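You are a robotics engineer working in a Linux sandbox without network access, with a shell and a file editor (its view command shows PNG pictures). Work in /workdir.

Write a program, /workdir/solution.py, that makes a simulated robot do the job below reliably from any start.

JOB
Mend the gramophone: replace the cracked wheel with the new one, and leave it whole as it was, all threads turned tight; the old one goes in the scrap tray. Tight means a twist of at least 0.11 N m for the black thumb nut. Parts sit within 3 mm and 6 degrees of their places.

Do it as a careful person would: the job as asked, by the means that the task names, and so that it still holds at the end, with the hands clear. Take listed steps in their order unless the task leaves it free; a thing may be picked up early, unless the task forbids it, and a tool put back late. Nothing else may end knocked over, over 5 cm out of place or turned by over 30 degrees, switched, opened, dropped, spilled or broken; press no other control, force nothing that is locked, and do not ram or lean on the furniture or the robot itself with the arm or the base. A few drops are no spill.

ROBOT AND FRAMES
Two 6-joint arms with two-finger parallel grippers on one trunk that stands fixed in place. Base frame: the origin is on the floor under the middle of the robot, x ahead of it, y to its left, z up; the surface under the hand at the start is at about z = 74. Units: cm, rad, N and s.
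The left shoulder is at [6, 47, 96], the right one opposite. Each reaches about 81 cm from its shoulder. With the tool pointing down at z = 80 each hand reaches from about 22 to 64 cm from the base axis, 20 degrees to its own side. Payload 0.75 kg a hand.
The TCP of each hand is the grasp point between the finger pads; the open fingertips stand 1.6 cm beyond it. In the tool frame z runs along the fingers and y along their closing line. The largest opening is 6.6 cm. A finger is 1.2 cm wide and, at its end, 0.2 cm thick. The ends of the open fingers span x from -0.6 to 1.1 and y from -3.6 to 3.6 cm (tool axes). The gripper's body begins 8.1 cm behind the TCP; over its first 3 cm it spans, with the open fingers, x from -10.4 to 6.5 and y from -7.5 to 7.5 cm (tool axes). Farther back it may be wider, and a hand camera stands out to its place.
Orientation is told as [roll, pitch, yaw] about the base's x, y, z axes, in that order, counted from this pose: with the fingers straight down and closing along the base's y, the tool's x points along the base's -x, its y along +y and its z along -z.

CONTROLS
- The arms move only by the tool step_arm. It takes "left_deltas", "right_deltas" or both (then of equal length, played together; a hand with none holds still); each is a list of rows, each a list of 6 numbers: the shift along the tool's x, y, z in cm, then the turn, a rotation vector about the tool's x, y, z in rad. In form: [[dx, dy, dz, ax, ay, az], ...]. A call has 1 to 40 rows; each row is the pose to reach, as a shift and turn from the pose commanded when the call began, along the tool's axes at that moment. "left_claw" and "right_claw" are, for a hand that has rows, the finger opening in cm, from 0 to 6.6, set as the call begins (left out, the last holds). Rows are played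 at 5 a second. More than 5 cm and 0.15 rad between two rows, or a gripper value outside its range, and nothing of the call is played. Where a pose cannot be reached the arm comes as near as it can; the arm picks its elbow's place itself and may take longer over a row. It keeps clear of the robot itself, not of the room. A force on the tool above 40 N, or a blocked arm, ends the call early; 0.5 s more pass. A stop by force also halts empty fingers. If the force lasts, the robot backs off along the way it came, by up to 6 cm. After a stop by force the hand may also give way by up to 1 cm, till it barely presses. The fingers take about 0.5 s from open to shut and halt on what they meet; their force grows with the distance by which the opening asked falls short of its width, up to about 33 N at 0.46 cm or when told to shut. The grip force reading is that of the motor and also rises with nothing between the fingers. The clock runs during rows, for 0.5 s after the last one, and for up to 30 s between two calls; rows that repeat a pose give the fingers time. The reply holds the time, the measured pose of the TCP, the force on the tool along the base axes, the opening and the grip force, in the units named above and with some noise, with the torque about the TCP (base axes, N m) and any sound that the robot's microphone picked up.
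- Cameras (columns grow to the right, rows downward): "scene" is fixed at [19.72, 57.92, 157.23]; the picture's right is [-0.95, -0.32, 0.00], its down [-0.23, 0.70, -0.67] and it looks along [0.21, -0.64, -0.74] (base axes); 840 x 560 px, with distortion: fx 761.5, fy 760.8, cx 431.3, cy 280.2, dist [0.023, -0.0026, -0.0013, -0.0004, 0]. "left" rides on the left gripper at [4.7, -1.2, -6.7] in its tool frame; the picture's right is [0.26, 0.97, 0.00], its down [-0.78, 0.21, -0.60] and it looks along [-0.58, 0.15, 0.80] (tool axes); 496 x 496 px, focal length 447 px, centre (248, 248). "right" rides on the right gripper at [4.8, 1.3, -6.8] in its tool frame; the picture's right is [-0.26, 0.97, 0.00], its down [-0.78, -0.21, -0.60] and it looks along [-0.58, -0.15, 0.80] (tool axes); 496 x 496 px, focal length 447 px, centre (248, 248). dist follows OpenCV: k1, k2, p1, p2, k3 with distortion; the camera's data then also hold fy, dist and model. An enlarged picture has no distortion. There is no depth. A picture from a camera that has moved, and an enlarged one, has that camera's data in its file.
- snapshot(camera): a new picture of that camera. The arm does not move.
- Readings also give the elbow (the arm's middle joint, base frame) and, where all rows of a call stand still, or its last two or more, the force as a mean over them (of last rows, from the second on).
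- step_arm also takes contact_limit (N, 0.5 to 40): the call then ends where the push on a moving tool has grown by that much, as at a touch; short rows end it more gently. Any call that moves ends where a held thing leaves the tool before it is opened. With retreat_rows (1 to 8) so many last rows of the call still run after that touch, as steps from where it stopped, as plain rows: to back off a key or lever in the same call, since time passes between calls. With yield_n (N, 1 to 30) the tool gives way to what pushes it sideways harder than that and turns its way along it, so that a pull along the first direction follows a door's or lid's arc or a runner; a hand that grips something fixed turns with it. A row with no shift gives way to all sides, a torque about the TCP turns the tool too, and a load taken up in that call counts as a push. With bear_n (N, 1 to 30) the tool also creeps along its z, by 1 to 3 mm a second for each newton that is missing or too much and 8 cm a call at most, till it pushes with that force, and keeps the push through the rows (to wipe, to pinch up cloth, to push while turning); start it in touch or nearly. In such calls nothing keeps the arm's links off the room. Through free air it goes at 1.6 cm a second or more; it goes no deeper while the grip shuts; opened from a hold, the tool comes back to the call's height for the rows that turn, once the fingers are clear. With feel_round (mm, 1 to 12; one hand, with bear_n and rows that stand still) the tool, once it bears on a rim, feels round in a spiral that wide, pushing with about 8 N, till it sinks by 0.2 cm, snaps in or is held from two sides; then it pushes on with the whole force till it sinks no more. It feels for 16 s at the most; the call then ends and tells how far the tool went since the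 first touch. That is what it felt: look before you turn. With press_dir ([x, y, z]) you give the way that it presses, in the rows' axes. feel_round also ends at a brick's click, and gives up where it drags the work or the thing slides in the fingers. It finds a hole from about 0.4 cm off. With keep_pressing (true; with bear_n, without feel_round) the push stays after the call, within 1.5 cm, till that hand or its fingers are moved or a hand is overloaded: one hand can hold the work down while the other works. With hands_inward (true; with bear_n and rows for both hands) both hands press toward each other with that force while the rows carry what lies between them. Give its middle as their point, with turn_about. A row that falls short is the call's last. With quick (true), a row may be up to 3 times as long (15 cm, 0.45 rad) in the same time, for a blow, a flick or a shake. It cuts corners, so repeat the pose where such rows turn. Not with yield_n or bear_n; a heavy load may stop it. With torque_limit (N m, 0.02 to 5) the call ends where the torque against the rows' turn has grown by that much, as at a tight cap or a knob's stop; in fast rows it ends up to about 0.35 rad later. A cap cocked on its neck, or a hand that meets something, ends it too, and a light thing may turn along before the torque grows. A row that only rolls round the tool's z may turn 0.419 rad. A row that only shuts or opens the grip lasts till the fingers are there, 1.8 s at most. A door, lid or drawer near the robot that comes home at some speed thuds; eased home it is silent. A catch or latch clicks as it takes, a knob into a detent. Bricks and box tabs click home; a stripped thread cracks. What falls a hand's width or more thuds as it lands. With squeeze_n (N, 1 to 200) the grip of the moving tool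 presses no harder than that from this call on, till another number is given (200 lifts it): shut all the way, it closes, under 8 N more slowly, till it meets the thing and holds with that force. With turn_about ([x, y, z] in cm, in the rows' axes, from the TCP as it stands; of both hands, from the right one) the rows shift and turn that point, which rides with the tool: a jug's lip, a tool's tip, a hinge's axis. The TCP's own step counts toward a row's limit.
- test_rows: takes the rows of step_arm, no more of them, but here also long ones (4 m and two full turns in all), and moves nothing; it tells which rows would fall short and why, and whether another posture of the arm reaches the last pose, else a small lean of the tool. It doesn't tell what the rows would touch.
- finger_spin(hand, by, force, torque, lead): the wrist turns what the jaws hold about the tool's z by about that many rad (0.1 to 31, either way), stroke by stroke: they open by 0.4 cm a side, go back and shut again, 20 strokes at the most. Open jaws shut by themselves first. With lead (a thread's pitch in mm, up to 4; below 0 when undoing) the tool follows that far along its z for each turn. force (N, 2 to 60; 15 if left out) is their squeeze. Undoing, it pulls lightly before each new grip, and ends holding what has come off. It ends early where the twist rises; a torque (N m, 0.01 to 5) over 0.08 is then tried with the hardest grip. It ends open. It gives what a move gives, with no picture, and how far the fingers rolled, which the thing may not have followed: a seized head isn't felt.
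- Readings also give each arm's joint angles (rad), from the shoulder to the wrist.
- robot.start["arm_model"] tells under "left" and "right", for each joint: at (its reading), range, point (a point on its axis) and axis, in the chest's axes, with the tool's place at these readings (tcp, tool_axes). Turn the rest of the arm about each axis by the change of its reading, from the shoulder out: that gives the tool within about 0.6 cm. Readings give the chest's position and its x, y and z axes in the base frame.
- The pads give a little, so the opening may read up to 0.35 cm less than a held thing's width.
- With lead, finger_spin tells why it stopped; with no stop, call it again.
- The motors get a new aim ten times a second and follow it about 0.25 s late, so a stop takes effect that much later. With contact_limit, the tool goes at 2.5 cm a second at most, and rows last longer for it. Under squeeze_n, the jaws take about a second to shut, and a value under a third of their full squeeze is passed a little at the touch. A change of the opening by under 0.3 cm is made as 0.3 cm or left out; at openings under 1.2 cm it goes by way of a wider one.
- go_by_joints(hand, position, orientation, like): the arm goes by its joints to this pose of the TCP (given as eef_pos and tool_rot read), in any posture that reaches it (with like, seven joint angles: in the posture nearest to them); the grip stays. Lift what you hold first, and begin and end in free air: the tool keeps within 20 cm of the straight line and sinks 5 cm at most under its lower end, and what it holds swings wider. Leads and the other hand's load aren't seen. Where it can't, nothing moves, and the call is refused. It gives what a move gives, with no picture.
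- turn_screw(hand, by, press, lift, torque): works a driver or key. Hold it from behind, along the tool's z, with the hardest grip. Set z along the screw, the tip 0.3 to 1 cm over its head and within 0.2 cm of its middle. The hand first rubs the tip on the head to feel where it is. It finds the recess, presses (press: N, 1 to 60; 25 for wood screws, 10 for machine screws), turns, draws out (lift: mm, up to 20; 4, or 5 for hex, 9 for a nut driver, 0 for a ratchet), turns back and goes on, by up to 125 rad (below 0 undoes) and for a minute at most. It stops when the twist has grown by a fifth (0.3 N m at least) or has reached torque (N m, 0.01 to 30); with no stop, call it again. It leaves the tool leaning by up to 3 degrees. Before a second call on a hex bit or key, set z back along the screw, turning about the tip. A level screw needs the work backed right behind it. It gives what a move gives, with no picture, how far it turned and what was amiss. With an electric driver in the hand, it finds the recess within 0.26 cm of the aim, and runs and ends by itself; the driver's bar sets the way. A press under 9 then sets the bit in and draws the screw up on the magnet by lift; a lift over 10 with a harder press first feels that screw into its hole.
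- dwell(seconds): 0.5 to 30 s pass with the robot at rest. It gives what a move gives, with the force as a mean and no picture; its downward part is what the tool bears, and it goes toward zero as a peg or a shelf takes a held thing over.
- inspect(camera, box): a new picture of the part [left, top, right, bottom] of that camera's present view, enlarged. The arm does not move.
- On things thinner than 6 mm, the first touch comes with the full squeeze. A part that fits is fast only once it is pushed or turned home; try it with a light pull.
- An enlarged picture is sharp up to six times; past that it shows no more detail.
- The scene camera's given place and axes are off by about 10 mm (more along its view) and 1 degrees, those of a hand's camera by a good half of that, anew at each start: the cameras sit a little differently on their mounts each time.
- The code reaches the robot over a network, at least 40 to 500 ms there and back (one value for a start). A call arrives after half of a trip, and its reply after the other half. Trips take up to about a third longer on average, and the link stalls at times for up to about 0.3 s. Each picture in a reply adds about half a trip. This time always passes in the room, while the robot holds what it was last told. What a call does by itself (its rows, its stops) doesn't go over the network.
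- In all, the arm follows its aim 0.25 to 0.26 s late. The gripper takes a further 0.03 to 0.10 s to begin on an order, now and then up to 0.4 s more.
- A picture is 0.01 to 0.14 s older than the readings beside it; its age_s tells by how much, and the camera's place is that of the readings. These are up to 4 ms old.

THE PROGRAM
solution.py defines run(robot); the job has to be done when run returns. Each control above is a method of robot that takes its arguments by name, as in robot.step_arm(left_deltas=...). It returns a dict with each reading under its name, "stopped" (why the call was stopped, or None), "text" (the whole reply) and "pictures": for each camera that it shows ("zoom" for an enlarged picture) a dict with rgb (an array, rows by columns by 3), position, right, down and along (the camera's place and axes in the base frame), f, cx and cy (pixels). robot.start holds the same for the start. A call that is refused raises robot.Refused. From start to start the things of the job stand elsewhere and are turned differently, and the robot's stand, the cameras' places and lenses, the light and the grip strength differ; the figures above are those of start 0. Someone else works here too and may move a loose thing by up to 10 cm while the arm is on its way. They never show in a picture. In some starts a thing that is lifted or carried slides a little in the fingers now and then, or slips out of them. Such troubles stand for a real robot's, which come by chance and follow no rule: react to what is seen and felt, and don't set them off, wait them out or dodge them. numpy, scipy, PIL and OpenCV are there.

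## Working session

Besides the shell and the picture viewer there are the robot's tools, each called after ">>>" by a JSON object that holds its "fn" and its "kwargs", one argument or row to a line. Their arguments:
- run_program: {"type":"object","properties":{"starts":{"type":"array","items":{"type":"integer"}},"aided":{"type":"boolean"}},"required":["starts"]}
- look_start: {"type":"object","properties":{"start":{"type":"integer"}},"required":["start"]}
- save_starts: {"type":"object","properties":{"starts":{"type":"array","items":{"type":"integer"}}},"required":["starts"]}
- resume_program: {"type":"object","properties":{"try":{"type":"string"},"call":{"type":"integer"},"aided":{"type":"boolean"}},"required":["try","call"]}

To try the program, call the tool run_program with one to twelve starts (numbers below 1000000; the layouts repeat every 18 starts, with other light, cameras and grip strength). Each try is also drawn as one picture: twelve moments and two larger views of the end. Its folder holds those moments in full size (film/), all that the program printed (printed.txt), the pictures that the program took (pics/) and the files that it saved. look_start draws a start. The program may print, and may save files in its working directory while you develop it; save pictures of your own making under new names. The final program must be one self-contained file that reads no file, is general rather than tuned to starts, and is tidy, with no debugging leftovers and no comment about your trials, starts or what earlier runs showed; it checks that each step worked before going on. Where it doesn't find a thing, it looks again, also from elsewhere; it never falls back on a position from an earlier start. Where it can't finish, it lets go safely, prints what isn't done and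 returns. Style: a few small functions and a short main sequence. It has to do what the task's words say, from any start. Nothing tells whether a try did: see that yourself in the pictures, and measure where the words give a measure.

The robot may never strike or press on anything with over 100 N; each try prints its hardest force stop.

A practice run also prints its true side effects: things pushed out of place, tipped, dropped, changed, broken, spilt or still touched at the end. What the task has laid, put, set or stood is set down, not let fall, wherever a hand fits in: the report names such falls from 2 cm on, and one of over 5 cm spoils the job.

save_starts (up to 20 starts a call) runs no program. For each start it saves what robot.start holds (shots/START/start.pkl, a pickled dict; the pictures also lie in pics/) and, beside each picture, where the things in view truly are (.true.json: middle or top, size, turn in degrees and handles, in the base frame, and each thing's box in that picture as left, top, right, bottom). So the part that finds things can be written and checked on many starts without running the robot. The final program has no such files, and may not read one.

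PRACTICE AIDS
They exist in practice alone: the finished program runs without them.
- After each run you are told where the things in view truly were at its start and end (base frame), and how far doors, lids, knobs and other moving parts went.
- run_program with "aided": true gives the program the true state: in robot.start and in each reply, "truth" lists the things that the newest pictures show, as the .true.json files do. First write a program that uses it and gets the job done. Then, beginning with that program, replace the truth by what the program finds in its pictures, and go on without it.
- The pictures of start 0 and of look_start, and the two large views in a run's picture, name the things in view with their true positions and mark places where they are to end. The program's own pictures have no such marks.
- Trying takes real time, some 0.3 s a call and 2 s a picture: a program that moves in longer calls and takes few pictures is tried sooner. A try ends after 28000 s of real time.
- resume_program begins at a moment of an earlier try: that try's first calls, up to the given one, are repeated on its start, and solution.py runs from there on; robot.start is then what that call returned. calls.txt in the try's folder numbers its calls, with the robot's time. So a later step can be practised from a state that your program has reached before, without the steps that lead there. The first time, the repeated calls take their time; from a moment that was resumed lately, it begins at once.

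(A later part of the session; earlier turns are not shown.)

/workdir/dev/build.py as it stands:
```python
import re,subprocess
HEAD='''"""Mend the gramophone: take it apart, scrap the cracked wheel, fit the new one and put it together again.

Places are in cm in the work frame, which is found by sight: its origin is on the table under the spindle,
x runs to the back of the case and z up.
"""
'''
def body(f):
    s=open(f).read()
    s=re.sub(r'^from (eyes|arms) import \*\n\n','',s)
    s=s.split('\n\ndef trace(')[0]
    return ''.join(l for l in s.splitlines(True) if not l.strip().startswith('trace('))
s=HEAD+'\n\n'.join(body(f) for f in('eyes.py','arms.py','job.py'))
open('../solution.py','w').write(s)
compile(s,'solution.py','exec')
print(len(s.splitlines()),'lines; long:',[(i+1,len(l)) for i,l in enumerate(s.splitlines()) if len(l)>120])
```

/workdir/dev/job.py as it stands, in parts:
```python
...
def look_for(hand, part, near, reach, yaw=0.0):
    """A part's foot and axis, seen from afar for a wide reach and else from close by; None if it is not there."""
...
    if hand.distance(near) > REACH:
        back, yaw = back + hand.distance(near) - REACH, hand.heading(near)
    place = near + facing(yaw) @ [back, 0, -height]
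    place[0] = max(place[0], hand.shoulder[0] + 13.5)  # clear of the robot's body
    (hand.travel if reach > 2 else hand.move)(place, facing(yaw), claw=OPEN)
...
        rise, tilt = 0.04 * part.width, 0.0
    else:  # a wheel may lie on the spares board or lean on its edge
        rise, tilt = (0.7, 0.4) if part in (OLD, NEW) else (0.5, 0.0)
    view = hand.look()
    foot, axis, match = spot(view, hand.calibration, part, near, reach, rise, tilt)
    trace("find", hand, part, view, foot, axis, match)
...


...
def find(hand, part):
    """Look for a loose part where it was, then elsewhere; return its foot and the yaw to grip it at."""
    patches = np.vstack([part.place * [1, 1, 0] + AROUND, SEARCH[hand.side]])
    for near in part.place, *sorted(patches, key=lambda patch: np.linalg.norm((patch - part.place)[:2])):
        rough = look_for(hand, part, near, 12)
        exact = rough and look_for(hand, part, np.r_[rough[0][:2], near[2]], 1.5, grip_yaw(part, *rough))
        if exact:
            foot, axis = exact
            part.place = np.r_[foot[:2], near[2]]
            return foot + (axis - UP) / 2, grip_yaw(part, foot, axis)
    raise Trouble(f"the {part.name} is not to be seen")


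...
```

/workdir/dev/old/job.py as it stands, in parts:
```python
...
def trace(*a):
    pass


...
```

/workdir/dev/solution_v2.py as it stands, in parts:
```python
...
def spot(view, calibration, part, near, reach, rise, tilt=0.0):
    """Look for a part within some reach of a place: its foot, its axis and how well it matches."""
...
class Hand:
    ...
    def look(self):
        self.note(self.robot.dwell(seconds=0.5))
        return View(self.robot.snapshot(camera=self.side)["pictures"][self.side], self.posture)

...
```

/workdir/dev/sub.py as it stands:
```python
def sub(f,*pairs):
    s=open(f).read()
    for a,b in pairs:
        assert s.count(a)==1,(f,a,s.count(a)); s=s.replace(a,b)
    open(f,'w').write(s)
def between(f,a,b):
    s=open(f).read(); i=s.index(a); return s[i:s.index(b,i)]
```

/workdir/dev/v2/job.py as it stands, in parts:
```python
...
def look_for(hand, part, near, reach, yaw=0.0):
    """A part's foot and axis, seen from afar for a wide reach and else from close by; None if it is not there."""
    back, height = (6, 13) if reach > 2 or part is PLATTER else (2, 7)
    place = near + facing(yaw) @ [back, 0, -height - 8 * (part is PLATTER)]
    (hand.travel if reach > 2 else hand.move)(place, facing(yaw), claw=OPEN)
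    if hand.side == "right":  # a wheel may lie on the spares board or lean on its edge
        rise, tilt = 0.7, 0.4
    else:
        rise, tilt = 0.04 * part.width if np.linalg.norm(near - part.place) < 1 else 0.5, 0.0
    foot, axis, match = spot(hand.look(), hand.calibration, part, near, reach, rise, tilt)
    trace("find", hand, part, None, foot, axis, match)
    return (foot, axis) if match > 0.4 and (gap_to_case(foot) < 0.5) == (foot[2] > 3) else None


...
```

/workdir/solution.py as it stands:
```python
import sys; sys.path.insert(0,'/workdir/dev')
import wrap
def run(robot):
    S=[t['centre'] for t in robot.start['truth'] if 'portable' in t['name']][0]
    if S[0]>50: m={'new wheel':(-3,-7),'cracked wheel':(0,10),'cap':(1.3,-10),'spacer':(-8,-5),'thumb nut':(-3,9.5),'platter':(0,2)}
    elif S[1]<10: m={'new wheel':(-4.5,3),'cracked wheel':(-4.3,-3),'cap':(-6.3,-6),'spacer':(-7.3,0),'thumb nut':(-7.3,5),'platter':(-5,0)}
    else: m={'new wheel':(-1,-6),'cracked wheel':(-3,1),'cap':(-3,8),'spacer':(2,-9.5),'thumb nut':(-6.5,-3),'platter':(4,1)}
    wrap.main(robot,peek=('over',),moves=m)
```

```bash
cd /workdir/dev; python build.py; grep -n -i -E "trace|open\(|pickle|truth|start [0-9]|trial|debug" ../solution.py; python - <<'E'
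from sub import *
sub('job.py',('''    view = hand.look()
    foot, axis, match = spot(view, hand.calibration, part, near, reach, rise, tilt)
    trace("find", hand, part, view, foot, axis, match)
''','''    foot, axis, match = spot(hand.look(), hand.calibration, part, near, reach, rise, tilt)
    trace("find", hand, part, None, foot, axis, match)
'''),('"""Look for a loose part where it was, then elsewhere; return','"""Look for a loose part where it was, then farther and farther off; return'))
E
python build.py; cd ..; python -c "import solution"; cp solution.py dev/solution_v3.py; md5sum solution.py; diff dev/solution_v2.py solution.py | grep '^>' | cut -c1-130
```

```text
857 lines; long: []
856 lines; long: []
940b7301144a8ebe5e53c5631fd9de04  solution.py
>     place: np.ndarray = None  # where it was last seen or put
> REACH = 59.0  # how far from its shoulder a hand can point straight down
>     def distance(self, place):
>         return np.linalg.norm((place - self.shoulder)[:2])
> 
>     "left": [(-13, 28, 0), (0, 22, 0), (-15, 10, 0), (-15, -8, 0), (0, 34, 0), (-4, 2, 9.1), (-4, 2, 7.3), (-4, 2, 6)],
> # The same round the place where a part was last.
> AROUND = np.array([(-7, 5, 0), (-7, -5, 0), (1, -9, 0), (1, 9, 0)])
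> # Where each hand sees its fingers against the bare table.
> FINGER_LOOK = {"left": np.array([-12, 22, 17.5]), "right": np.array([-14, -36, 17.5])}
> ASIDE = {"left": np.array([-12, 22, 17.5]), "right": np.array([-14, -44, 17.5])}
>     hand.travel(FINGER_LOOK[hand.side], facing(0), claw=5.0)
>         part.place, part.parking = part.seat, np.r_[parking, 0]
>         part.parking = part.parking @ swing - shift
>         if part.place[2] < 3:
>             part.place = part.place @ swing - shift
> def gap_to_case(place):
>     return np.linalg.norm((np.clip(place, DECK.min(0), DECK.max(0)) - place)[:2])
> 
> 
> def floor_under(part, foot):
>     """The height of what a loose part would lie on: the table, the deck, or the platter or wheel on the deck."""
>     tops = [disc.place[2] + disc.drums[0][2] for disc in (PLATTER, OLD, NEW) if disc is not part
>             and disc.place[2] > 3 and np.linalg.norm((foot - disc.place)[:2]) < disc.drums[0][0] + 0.6]
>     return max(tops, default=DECK[0, 2] if gap_to_case(foot) < 0.5 else 0)
> 
> 
>     back, height = (6, 21) if part is PLATTER else (6, 17) if reach > 2 else (2, 7)
>     if hand.distance(near) > REACH:
>         back, yaw = back + hand.distance(near) - REACH, hand.heading(near)
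>     place = near + facing(yaw) @ [back, 0, -height]
>     place[0] = max(place[0], hand.shoulder[0] + 13.5)  # clear of the robot's body
>     if hand.side == "left" and np.linalg.norm(near - part.parking) < 1.5:  # the hand has felt the table there
>         rise, tilt = 0.04 * part.width, 0.0
>     else:  # a wheel may lie on the spares board or lean on its edge
>         rise, tilt = (0.7, 0.4) if part in (OLD, NEW) else (0.5, 0.0)
>     return (foot, axis) if match > 0.4 and abs(near[2] - floor_under(part, foot)) < 1 else None
>     """Look for a loose part where it was, then farther and farther off; return its foot and the yaw to grip it at."""
>     patches = np.vstack([part.place * [1, 1, 0] + AROUND, SEARCH[hand.side]])
>     for near in part.place, *sorted(patches, key=lambda patch: np.linalg.norm((patch - part.place)[:2])):
>             part.place = np.r_[foot[:2], near[2]]
> def grip_lean(hand, part, foot, wanted=0.0):
>     """The wanted lean, unless the hand has to lean away from the robot's body or the case's wall, or to reach far."""
>     if foot[0] < hand.shoulder[0] + 18.5 + 6 * wanted:
>         return -0.25
>     at_wall = foot[2] < 3 and gap_to_case(foot) < 4 - part.width / 3
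>     return 0.4 if at_wall or hand.distance(foot) > REACH else wanted
> 
> 
> def fetch(hand, part):
>     """Find a loose part and bring it to its parking."""
>     foot, yaw = find(hand, part)
>     grip(hand, part, foot, yaw, grip_lean(hand, part, foot))
>     hand.load = part
>     set_down(hand, part.parking)
>     if hand.side == "right":  # the height that it felt does not hold for the left hand
>         part.place[2] = 0
>     step_aside(hand)
> 
> 
> def pick_up(hand, part, lean=0.0):
>     """Find a loose part and take hold of it; from an awkward place the hand that reaches it fetches it first."""
>     foot, yaw = find(hand, part)
>     helper = hand.other if hand.distance(foot) > max(REACH, hand.other.distance(foot)) else hand
>     if helper is not hand or grip_lean(hand, part, foot, lean) != lean:
>         step_aside(hand)
>         fetch(helper, part)
>         foot, yaw = find(hand, part)
>     grip(hand, part, foot, yaw, lean)
>     hand.load = part
> 
> 
>     lean = np.interp(helper.distance(corner), [58, 70], [0.6, 0.8])  # keeps the wrist bent
>     part.place = part.seat
>             ("fetch the new wheel", partial(fetch, right, NEW)),
```

>>> {"fn": "run_program", "kwargs": {
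  "starts": [5004,5005,5006,5008,5009,5010,5011,5017,5018,5019,5020,5021]
}}

```text
start 5004: the program ran to its end; ended at 906 s after 432 calls; force stops 1, the hardest at 40 N; side effects: none; picture: runs/046_start5004/film.png
truly, at the start (base frame, cm): new wheel middle [31.9, -6.3, 75.2], turned -52.0 degrees; gramophone platter middle [43.5, 15.5, 82.6], turned -90.0 degrees; brass spacer middle [43.5, 15.5, 85.2], turned -90.0 degrees; black thumb nut middle [43.5, 15.5, 86.7], turned -90.0 degrees; scrap tray inside top [50.1, -11.4, 74.4], turned -95.0 degrees; red portable gramophone middle [43.5, 13.0, 80.4], turned -90.0 degrees; spares board middle [33.9, -12.7, 74.4], turned -105.0 degrees; scrap tray middle [50.1, -11.4, 75.5], turned -95.0 degrees
truly, at the end (base frame, cm): gramophone platter middle [43.5, 15.5, 82.6], turned -85.0 degrees; brass spacer middle [43.4, 15.5, 85.2], turned -108.0 degrees; black thumb nut middle [43.5, 15.5, 86.7], turned -105.0 degrees; cracked wheel middle [50.1, -10.8, 74.9], turned -38.0 degrees; scrap tray inside top [50.5, -11.1, 74.4], turned -95.0 degrees; spares board middle [33.9, -12.8, 74.4], turned -105.0 degrees; red portable gramophone middle [43.5, 13.0, 80.4], turned -90.0 degrees; scrap tray middle [50.5, -11.1, 75.5], turned -95.0 degrees; props drawer middle [41.6, -61.0, 67.2], slid to 0.0 (shut 0.0, open 32.8)
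truly, parts that move: props drawer slides from 0 (shut) to 328 (open) mm: 0 at the start, 0 to 0 on the way, 0 at the end
Trouble: the spacer slipped out of the fingers
The thumb nut is tight: the wrist reads 0.39 N m.
The gramophone is mended.

start 5005: the program ran to its end; ended at 870 s after 426 calls; force stops 0; side effects: none; picture: runs/046_start5005/film.png
truly, at the start (base frame, cm): new wheel middle [33.8, -15.8, 75.4], turned -28.0 degrees; gramophone platter middle [43.5, 10.5, 82.6], turned -90.0 degrees; brass spacer middle [43.5, 10.5, 85.2], turned -90.0 degrees; black thumb nut middle [43.5, 10.5, 86.7], turned -90.0 degrees; scrap tray inside top [50.0, -15.7, 74.4], turned -70.0 degrees; red portable gramophone middle [43.5, 8.0, 80.4], turned -90.0 degrees; spares board middle [30.8, -19.8, 74.4], turned -98.0 degrees; scrap tray middle [50.0, -15.7, 75.5], turned -70.0 degrees; gramophone leaflet middle [70.6, 6.3, 87.3], turned -94.0 degrees
truly, at the end (base frame, cm): gramophone platter middle [43.5, 10.5, 82.6], turned -90.0 degrees; brass spacer middle [43.4, 10.5, 85.2], turned -92.0 degrees; black thumb nut middle [43.5, 10.5, 86.7], turned -103.0 degrees; cracked wheel middle [50.3, -15.6, 74.9], turned -29.0 degrees; scrap tray inside top [50.3, -15.6, 74.4], turned -70.0 degrees; spares board middle [30.8, -19.7, 74.4], turned -97.0 degrees; red portable gramophone middle [43.5, 8.0, 80.4], turned -90.0 degrees; scrap tray middle [50.3, -15.6, 75.5], turned -70.0 degrees; props drawer middle [41.6, -66.0, 67.2], slid to 0.0 (shut 0.0, open 32.8)
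truly, parts that move: props drawer slides from 0 (shut) to 328 (open) mm: 0 at the start, 0 to 0 on the way, 0 at the end
The thumb nut is tight: the wrist reads 0.4 N m.
The gramophone is mended.

start 5006: the program ran to its end; ended at 844 s after 411 calls; force stops 0; side effects: none; picture: runs/046_start5006/film.png
truly, at the start (base frame, cm): new wheel middle [44.0, -13.0, 75.3], turned -162.0 degrees; gramophone platter middle [48.5, 15.5, 82.6], turned -90.0 degrees; brass spacer middle [48.5, 15.5, 85.2], turned -90.0 degrees; black thumb nut middle [48.5, 15.5, 86.7], turned -90.0 degrees; scrap tray inside top [54.7, -15.0, 74.4], turned -89.0 degrees; spares board middle [39.6, -10.9, 74.4], turned -105.0 degrees; scrap tray middle [54.7, -15.0, 75.5], turned -89.0 degrees; red portable gramophone middle [48.5, 13.0, 80.4], turned -90.0 degrees
truly, at the end (base frame, cm): gramophone platter middle [48.5, 15.6, 82.6], turned -91.0 degrees; brass spacer middle [48.5, 15.6, 85.2], turned -91.0 degrees; black thumb nut middle [48.5, 15.5, 86.7], turned -108.0 degrees; cracked wheel middle [54.7, -15.0, 74.9], turned -33.0 degrees; scrap tray inside top [54.7, -15.1, 74.4], turned -89.0 degrees; spares board middle [39.6, -10.9, 74.4], turned -105.0 degrees; scrap tray middle [54.7, -15.1, 75.5], turned -89.0 degrees; red portable gramophone middle [48.5, 13.0, 80.4], turned -90.0 degrees; small yellow t-shirt middle [56.0, 59.2, 77.0], its own corners (two of the hem, then the upper outer ends) [[50.6, 57.6, 74.1], [51.8, 63.8, 74.1], [54.2, 68.8, 74.1], [60.5, 57.4, 74.1]], the middle of its top edge [54.8, 64.3, 77.3], 21% lying open; props drawer middle [46.6, -61.0, 67.2], slid to 0.0 (shut 0.0, open 32.8)
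truly, parts that move: props drawer slides from 0 (shut) to 328 (open) mm: 0 at the start, 0 to 0 on the way, 0 at the end
The thumb nut is tight: the wrist reads 0.44 N m.
The gramophone is mended.

start 5008: the program ran to its end; ended at 941 s after 413 calls; force stops 0; side effects: none; picture: runs/046_start5008/film.png
truly, at the start (base frame, cm): new wheel middle [30.1, -9.1, 75.4], turned -179.0 degrees; gramophone platter middle [43.5, 15.5, 82.6], turned -90.0 degrees; brass spacer middle [43.5, 15.5, 85.2], turned -90.0 degrees; black thumb nut middle [43.5, 15.5, 86.7], turned -90.0 degrees; scrap tray inside top [47.6, -17.1, 74.4], turned -108.0 degrees; red portable gramophone middle [43.5, 13.0, 80.4], turned -90.0 degrees; spares board middle [34.5, -12.0, 74.4], turned -90.0 degrees; scrap tray middle [47.6, -17.1, 75.5], turned -108.0 degrees
truly, at the end (base frame, cm): gramophone platter middle [43.5, 15.6, 82.6], turned -90.0 degrees; brass spacer middle [43.4, 15.6, 85.2], turned -90.0 degrees; black thumb nut middle [43.5, 15.5, 86.7], turned -112.0 degrees; cracked wheel middle [47.9, -17.3, 74.9], turned -38.0 degrees; scrap tray inside top [47.9, -17.0, 74.4], turned -108.0 degrees; spares board middle [34.5, -12.0, 74.4], turned -90.0 degrees; scrap tray middle [47.9, -17.0, 75.5], turned -108.0 degrees; red portable gramophone middle [43.5, 13.0, 80.4], turned -90.0 degrees; props drawer middle [41.6, -61.0, 67.2], slid to 0.0 (shut 0.0, open 32.8)
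truly, parts that move: props drawer slides from 0 (shut) to 328 (open) mm: 0 at the start, 0 to 0 on the way, 0 at the end
The thumb nut is tight: the wrist reads 0.45 N m.
The gramophone is mended.

start 5009: the program ran to its end; ended at 791 s after 416 calls; force stops 1, the hardest at 40 N; side effects: none; picture: runs/046_start5009/film.png
truly, at the start (base frame, cm): new wheel middle [32.7, -21.0, 75.2], turned 50.0 degrees; gramophone platter middle [43.5, 10.5, 82.6], turned -90.0 degrees; brass spacer middle [43.5, 10.5, 85.2], turned -90.0 degrees; black thumb nut middle [43.5, 10.5, 86.7], turned -90.0 degrees; scrap tray inside top [47.0, -18.6, 74.4], turned -84.0 degrees; red portable gramophone middle [43.5, 8.0, 80.4], turned -90.0 degrees; spares board middle [34.3, -14.8, 74.4], turned -84.0 degrees; scrap tray middle [47.0, -18.6, 75.5], turned -84.0 degrees; gramophone leaflet middle [70.4, 15.9, 87.3], turned -88.0 degrees
truly, at the end (base frame, cm): gramophone platter middle [43.5, 10.5, 82.6], turned -90.0 degrees; brass spacer middle [43.5, 10.4, 85.2], turned -93.0 degrees; black thumb nut middle [43.5, 10.5, 86.7], turned -93.0 degrees; cracked wheel middle [47.0, -18.7, 74.9], turned -38.0 degrees; scrap tray inside top [47.2, -18.5, 74.4], turned -84.0 degrees; spares board middle [34.4, -14.8, 74.4], turned -83.0 degrees; scrap tray middle [47.2, -18.5, 75.5], turned -84.0 degrees; red portable gramophone middle [43.5, 8.0, 80.4], turned -90.0 degrees; small yellow t-shirt middle [51.0, 54.2, 77.0], its own corners (two of the hem, then the upper outer ends) [[45.6, 52.6, 74.1], [46.9, 58.8, 74.1], [49.2, 63.7, 74.1], [55.5, 52.4, 74.1]], the middle of its top edge [49.8, 59.3, 77.3], 21% lying open; gramophone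 leaflet middle [70.4, 15.9, 87.3], turned -88.0 degrees; props drawer middle [41.6, -66.0, 67.2], slid to 0.0 (shut 0.0, open 32.8)
truly, parts that move: props drawer slides from 0 (shut) to 328 (open) mm: 0 at the start, 0 to 0 on the way, 0 at the end
The thumb nut is tight: the wrist reads 0.62 N m.
The gramophone is mended.

start 5010: the program ran to its end; ended at 924 s after 421 calls; force stops 0; side effects: none; picture: runs/046_start5010/film.png
truly, at the start (base frame, cm): new wheel middle [36.8, -8.2, 75.4], turned 161.0 degrees; gramophone platter middle [43.5, 15.5, 82.6], turned -90.0 degrees; brass spacer middle [43.5, 15.5, 85.2], turned -90.0 degrees; black thumb nut middle [43.5, 15.5, 86.7], turned -90.0 degrees; scrap tray inside top [48.4, -14.8, 74.4], turned -100.0 degrees; spares board middle [34.1, -12.1, 74.4], turned -108.0 degrees; scrap tray middle [48.4, -14.8, 75.5], turned -100.0 degrees; red portable gramophone middle [43.5, 13.0, 80.4], turned -90.0 degrees
truly, at the end (base frame, cm): gramophone platter middle [43.4, 15.6, 82.6], turned -90.0 degrees; brass spacer middle [43.4, 15.6, 85.2], turned -91.0 degrees; black thumb nut middle [43.5, 15.6, 86.7], turned -78.0 degrees; cracked wheel middle [48.5, -15.1, 74.9], turned -40.0 degrees; scrap tray inside top [48.6, -14.7, 74.4], turned -100.0 degrees; spares board middle [34.1, -12.1, 74.4], turned -108.0 degrees; scrap tray middle [48.6, -14.7, 75.5], turned -100.0 degrees; red portable gramophone middle [43.5, 13.1, 80.4], turned -90.0 degrees; props drawer middle [41.6, -61.0, 67.2], slid to 0.0 (shut 0.0, open 32.8)
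truly, parts that move: props drawer slides from 0 (shut) to 328 (open) mm: 0 at the start, 0 to 0 on the way, 0 at the end
The thumb nut is tight: the wrist reads 0.5 N m.
The gramophone is mended.

start 5011: the program ran to its end; ended at 919 s after 450 calls; force stops 0; side effects: none; picture: runs/046_start5011/film.png
truly, at the start (base frame, cm): new wheel middle [43.4, -14.4, 75.4], turned -108.0 degrees; gramophone platter middle [53.5, 15.5, 82.6], turned -90.0 degrees; brass spacer middle [53.5, 15.5, 85.2], turned -90.0 degrees; black thumb nut middle [53.5, 15.5, 86.7], turned -90.0 degrees; scrap tray inside top [58.0, -13.4, 74.4], turned -88.0 degrees; spares board middle [44.1, -10.1, 74.4], turned -73.0 degrees; red portable gramophone middle [53.5, 13.0, 80.4], turned -90.0 degrees; scrap tray middle [58.0, -13.4, 75.5], turned -88.0 degrees
truly, at the end (base frame, cm): gramophone platter middle [53.4, 15.6, 82.6], turned -91.0 degrees; brass spacer middle [53.4, 15.6, 85.2], turned -90.0 degrees; black thumb nut middle [53.4, 15.5, 86.7], turned -122.0 degrees; cracked wheel middle [58.3, -13.6, 74.9], turned -38.0 degrees; scrap tray inside top [58.0, -13.5, 74.4], turned -88.0 degrees; spares board middle [44.1, -10.1, 74.4], turned -73.0 degrees; scrap tray middle [58.0, -13.5, 75.5], turned -88.0 degrees; red portable gramophone middle [53.4, 13.0, 80.4], turned -90.0 degrees; small yellow t-shirt middle [61.0, 59.2, 77.0], its own corners (two of the hem, then the upper outer ends) [[55.6, 57.5, 74.1], [56.9, 63.8, 74.1], [59.2, 68.7, 74.1], [65.5, 57.4, 74.1]], the middle of its top edge [59.8, 64.3, 77.3], 21% lying open; gramophone leaflet middle [79.2, 18.6, 87.3], turned -98.0 degrees; props drawer middle [51.6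, -61.0, 67.2], slid to 0.0 (shut 0.0, open 32.8)
truly, parts that move: props drawer slides from 0 (shut) to 328 (open) mm: 0 at the start, 0 to 0 on the way, 0 at the end
The thumb nut is tight: the wrist reads 0.37 N m.
The gramophone is mended.

start 5017: the program ran to its end; ended at 838 s after 418 calls; force stops 0; side effects: none; picture: runs/046_start5017/film.png
truly, at the start (base frame, cm): new wheel middle [33.3, -8.3, 75.4], turned -21.0 degrees; gramophone platter middle [43.5, 20.5, 82.6], turned -90.0 degrees; brass spacer middle [43.5, 20.5, 85.2], turned -90.0 degrees; black thumb nut middle [43.5, 20.5, 86.7], turned -90.0 degrees; scrap tray inside top [50.7, -4.8, 74.4], turned -81.0 degrees; red portable gramophone middle [43.5, 18.0, 80.4], turned -90.0 degrees; spares board middle [37.2, -10.3, 74.4], turned -85.0 degrees; scrap tray middle [50.7, -4.8, 75.5], turned -81.0 degrees
truly, at the end (base frame, cm): gramophone platter middle [43.4, 20.6, 82.6], turned -90.0 degrees; brass spacer middle [43.4, 20.5, 85.2], turned -89.0 degrees; black thumb nut middle [43.4, 20.6, 86.7], turned -96.0 degrees; cracked wheel middle [50.8, -4.8, 74.9], turned -38.0 degrees; scrap tray inside top [50.8, -4.8, 74.4], turned -81.0 degrees; spares board middle [37.3, -10.4, 74.4], turned -85.0 degrees; red portable gramophone middle [43.5, 18.1, 80.4], turned -90.0 degrees; scrap tray middle [50.8, -4.8, 75.5], turned -81.0 degrees; props drawer middle [41.6, -56.0, 67.2], slid to 0.0 (shut 0.0, open 32.8); gramophone leaflet middle [71.1, 23.5, 87.3], turned -88.0 degrees
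truly, parts that move: props drawer slides from 0 (shut) to 328 (open) mm: 0 at the start, 0 to 0 on the way, 0 at the end
The thumb nut is tight: the wrist reads 0.42 N m.
The gramophone is mended.

start 5018: the program ran to its end; ended at 984 s after 448 calls; force stops 0; side effects: none; picture: runs/046_start5018/film.png
truly, at the start (base frame, cm): new wheel middle [35.2, -18.0, 75.4], turned 151.0 degrees; gramophone platter middle [48.5, 10.5, 82.6], turned -90.0 degrees; brass spacer middle [48.5, 10.5, 85.2], turned -90.0 degrees; black thumb nut middle [48.5, 10.5, 86.7], turned -90.0 degrees; scrap tray inside top [53.6, -14.2, 74.4], turned -80.0 degrees; spares board middle [39.2, -15.3, 74.4], turned -89.0 degrees; red portable gramophone middle [48.5, 8.0, 80.4], turned -90.0 degrees; scrap tray middle [53.6, -14.2, 75.5], turned -80.0 degrees
truly, at the end (base frame, cm): gramophone platter middle [48.6, 10.5, 82.6], turned -90.0 degrees; brass spacer middle [48.6, 10.4, 85.2], turned -91.0 degrees; black thumb nut middle [48.6, 10.5, 86.7], turned -109.0 degrees; cracked wheel middle [53.8, -14.6, 74.9], turned -38.0 degrees; spares board middle [39.2, -15.3, 74.4], turned -89.0 degrees; red portable gramophone middle [48.6, 8.0, 80.4], turned -90.0 degrees; scrap tray middle [53.7, -14.1, 75.5], turned -80.0 degrees; props drawer middle [46.6, -66.0, 67.2], slid to 0.0 (shut 0.0, open 32.8)
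truly, parts that move: props drawer slides from 0 (shut) to 328 (open) mm: 0 at the start, 0 to 0 on the way, 0 at the end
Trouble: the new wheel slipped out of the fingers
The thumb nut is tight: the wrist reads 0.36 N m.
The gramophone is mended.

start 5019: the program ran to its end; ended at 857 s after 431 calls; force stops 0; side effects: none; picture: runs/046_start5019/film.png
truly, at the start (base frame, cm): new wheel middle [30.5, -14.7, 75.4], turned 98.0 degrees; gramophone platter middle [43.5, 10.5, 82.6], turned -90.0 degrees; brass spacer middle [43.5, 10.5, 85.2], turned -90.0 degrees; black thumb nut middle [43.5, 10.5, 86.7], turned -90.0 degrees; scrap tray inside top [50.6, -19.0, 74.4], turned -100.0 degrees; spares board middle [32.6, -15.7, 74.4], turned -100.0 degrees; red portable gramophone middle [43.5, 8.0, 80.4], turned -90.0 degrees; scrap tray middle [50.6, -19.0, 75.5], turned -100.0 degrees; gramophone leaflet middle [66.7, 14.2, 87.3], turned -92.0 degrees
truly, at the end (base frame, cm): gramophone platter middle [43.2, 10.7, 82.6], turned -90.0 degrees; brass spacer middle [43.2, 10.8, 85.2], turned -90.0 degrees; black thumb nut middle [43.2, 10.8, 86.7], turned -79.0 degrees; cracked wheel middle [50.5, -19.3, 74.9], turned -39.0 degrees; scrap tray inside top [50.7, -18.9, 74.4], turned -100.0 degrees; spares board middle [32.6, -15.7, 74.4], turned -100.0 degrees; scrap tray middle [50.7, -18.9, 75.5], turned -100.0 degrees; red portable gramophone middle [43.2, 8.3, 80.4], turned -89.0 degrees; gramophone leaflet middle [66.7, 14.2, 87.3], turned -92.0 degrees; props drawer middle [41.6, -66.0, 67.2], slid to 0.0 (shut 0.0, open 32.8)
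truly, parts that move: props drawer slides from 0 (shut) to 328 (open) mm: 0 at the start, 0 to 0 on the way, 0 at the end
The thumb nut is tight: the wrist reads 0.42 N m.
The gramophone is mended.

start 5020: the program ran to its end; ended at 892 s after 423 calls; force stops 0; side effects: none; picture: runs/046_start5020/film.png
truly, at the start (base frame, cm): new wheel middle [39.8, -11.2, 75.2], turned 129.0 degrees; gramophone platter middle [48.5, 10.5, 82.6], turned -90.0 degrees; brass spacer middle [48.5, 10.5, 85.2], turned -90.0 degrees; black thumb nut middle [48.5, 10.5, 86.7], turned -90.0 degrees; scrap tray inside top [53.9, -15.8, 74.4], turned -98.0 degrees; spares board middle [37.8, -16.6, 74.4], turned -97.0 degrees; red portable gramophone middle [48.5, 8.0, 80.4], turned -90.0 degrees; scrap tray middle [53.9, -15.8, 75.5], turned -98.0 degrees
truly, at the end (base frame, cm): gramophone platter middle [48.6, 10.7, 82.6], turned -90.0 degrees; brass spacer middle [48.6, 10.7, 85.2], turned -89.0 degrees; black thumb nut middle [48.6, 10.6, 86.7], turned -121.0 degrees; cracked wheel middle [54.0, -15.5, 74.9], turned -32.0 degrees; scrap tray inside top [54.0, -15.7, 74.4], turned -98.0 degrees; spares board middle [37.8, -16.6, 74.4], turned -97.0 degrees; red portable gramophone middle [48.6, 8.1, 80.4], turned -90.0 degrees; scrap tray middle [54.0, -15.7, 75.5], turned -98.0 degrees; props drawer middle [46.6, -66.0, 67.2], slid to 0.0 (shut 0.0, open 32.8)
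truly, parts that move: props drawer slides from 0 (shut) to 328 (open) mm: 0 at the start, 0 to 0 on the way, 0 at the end
The thumb nut is tight: the wrist reads 0.47 N m.
The gramophone is mended.

start 5021: the program ran to its end; ended at 816 s after 426 calls; force stops 0; side effects: none; picture: runs/046_start5021/film.png
truly, at the start (base frame, cm): new wheel middle [35.4, -12.0, 75.4], turned 173.0 degrees; gramophone platter middle [48.5, 20.5, 82.6], turned -90.0 degrees; brass spacer middle [48.5, 20.5, 85.2], turned -90.0 degrees; black thumb nut middle [48.5, 20.5, 86.7], turned -90.0 degrees; scrap tray inside top [55.0, -12.9, 74.4], turned -121.0 degrees; spares board middle [36.1, -7.1, 74.4], turned -82.0 degrees; scrap tray middle [55.0, -12.9, 75.5], turned -121.0 degrees; red portable gramophone middle [48.5, 18.0, 80.4], turned -90.0 degrees
truly, at the end (base frame, cm): gramophone platter middle [48.3, 20.7, 82.6], turned -90.0 degrees; brass spacer middle [48.3, 20.8, 85.2], turned -90.0 degrees; black thumb nut middle [48.3, 20.7, 86.7], turned -104.0 degrees; cracked wheel middle [55.5, -12.6, 74.9], turned -38.0 degrees; scrap tray inside top [55.2, -12.8, 74.4], turned -121.0 degrees; spares board middle [36.1, -7.1, 74.4], turned -82.0 degrees; scrap tray middle [55.2, -12.8, 75.5], turned -121.0 degrees; red portable gramophone middle [48.3, 18.2, 80.4], turned -89.0 degrees; props drawer middle [46.6, -56.0, 67.2], slid to 0.0 (shut 0.0, open 32.8)
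truly, parts that move: props drawer slides from 0 (shut) to 328 (open) mm: 0 at the start, 0 to 0 on the way, 0 at the end
The thumb nut is tight: the wrist reads 0.54 N m.
The gramophone is mended.
```

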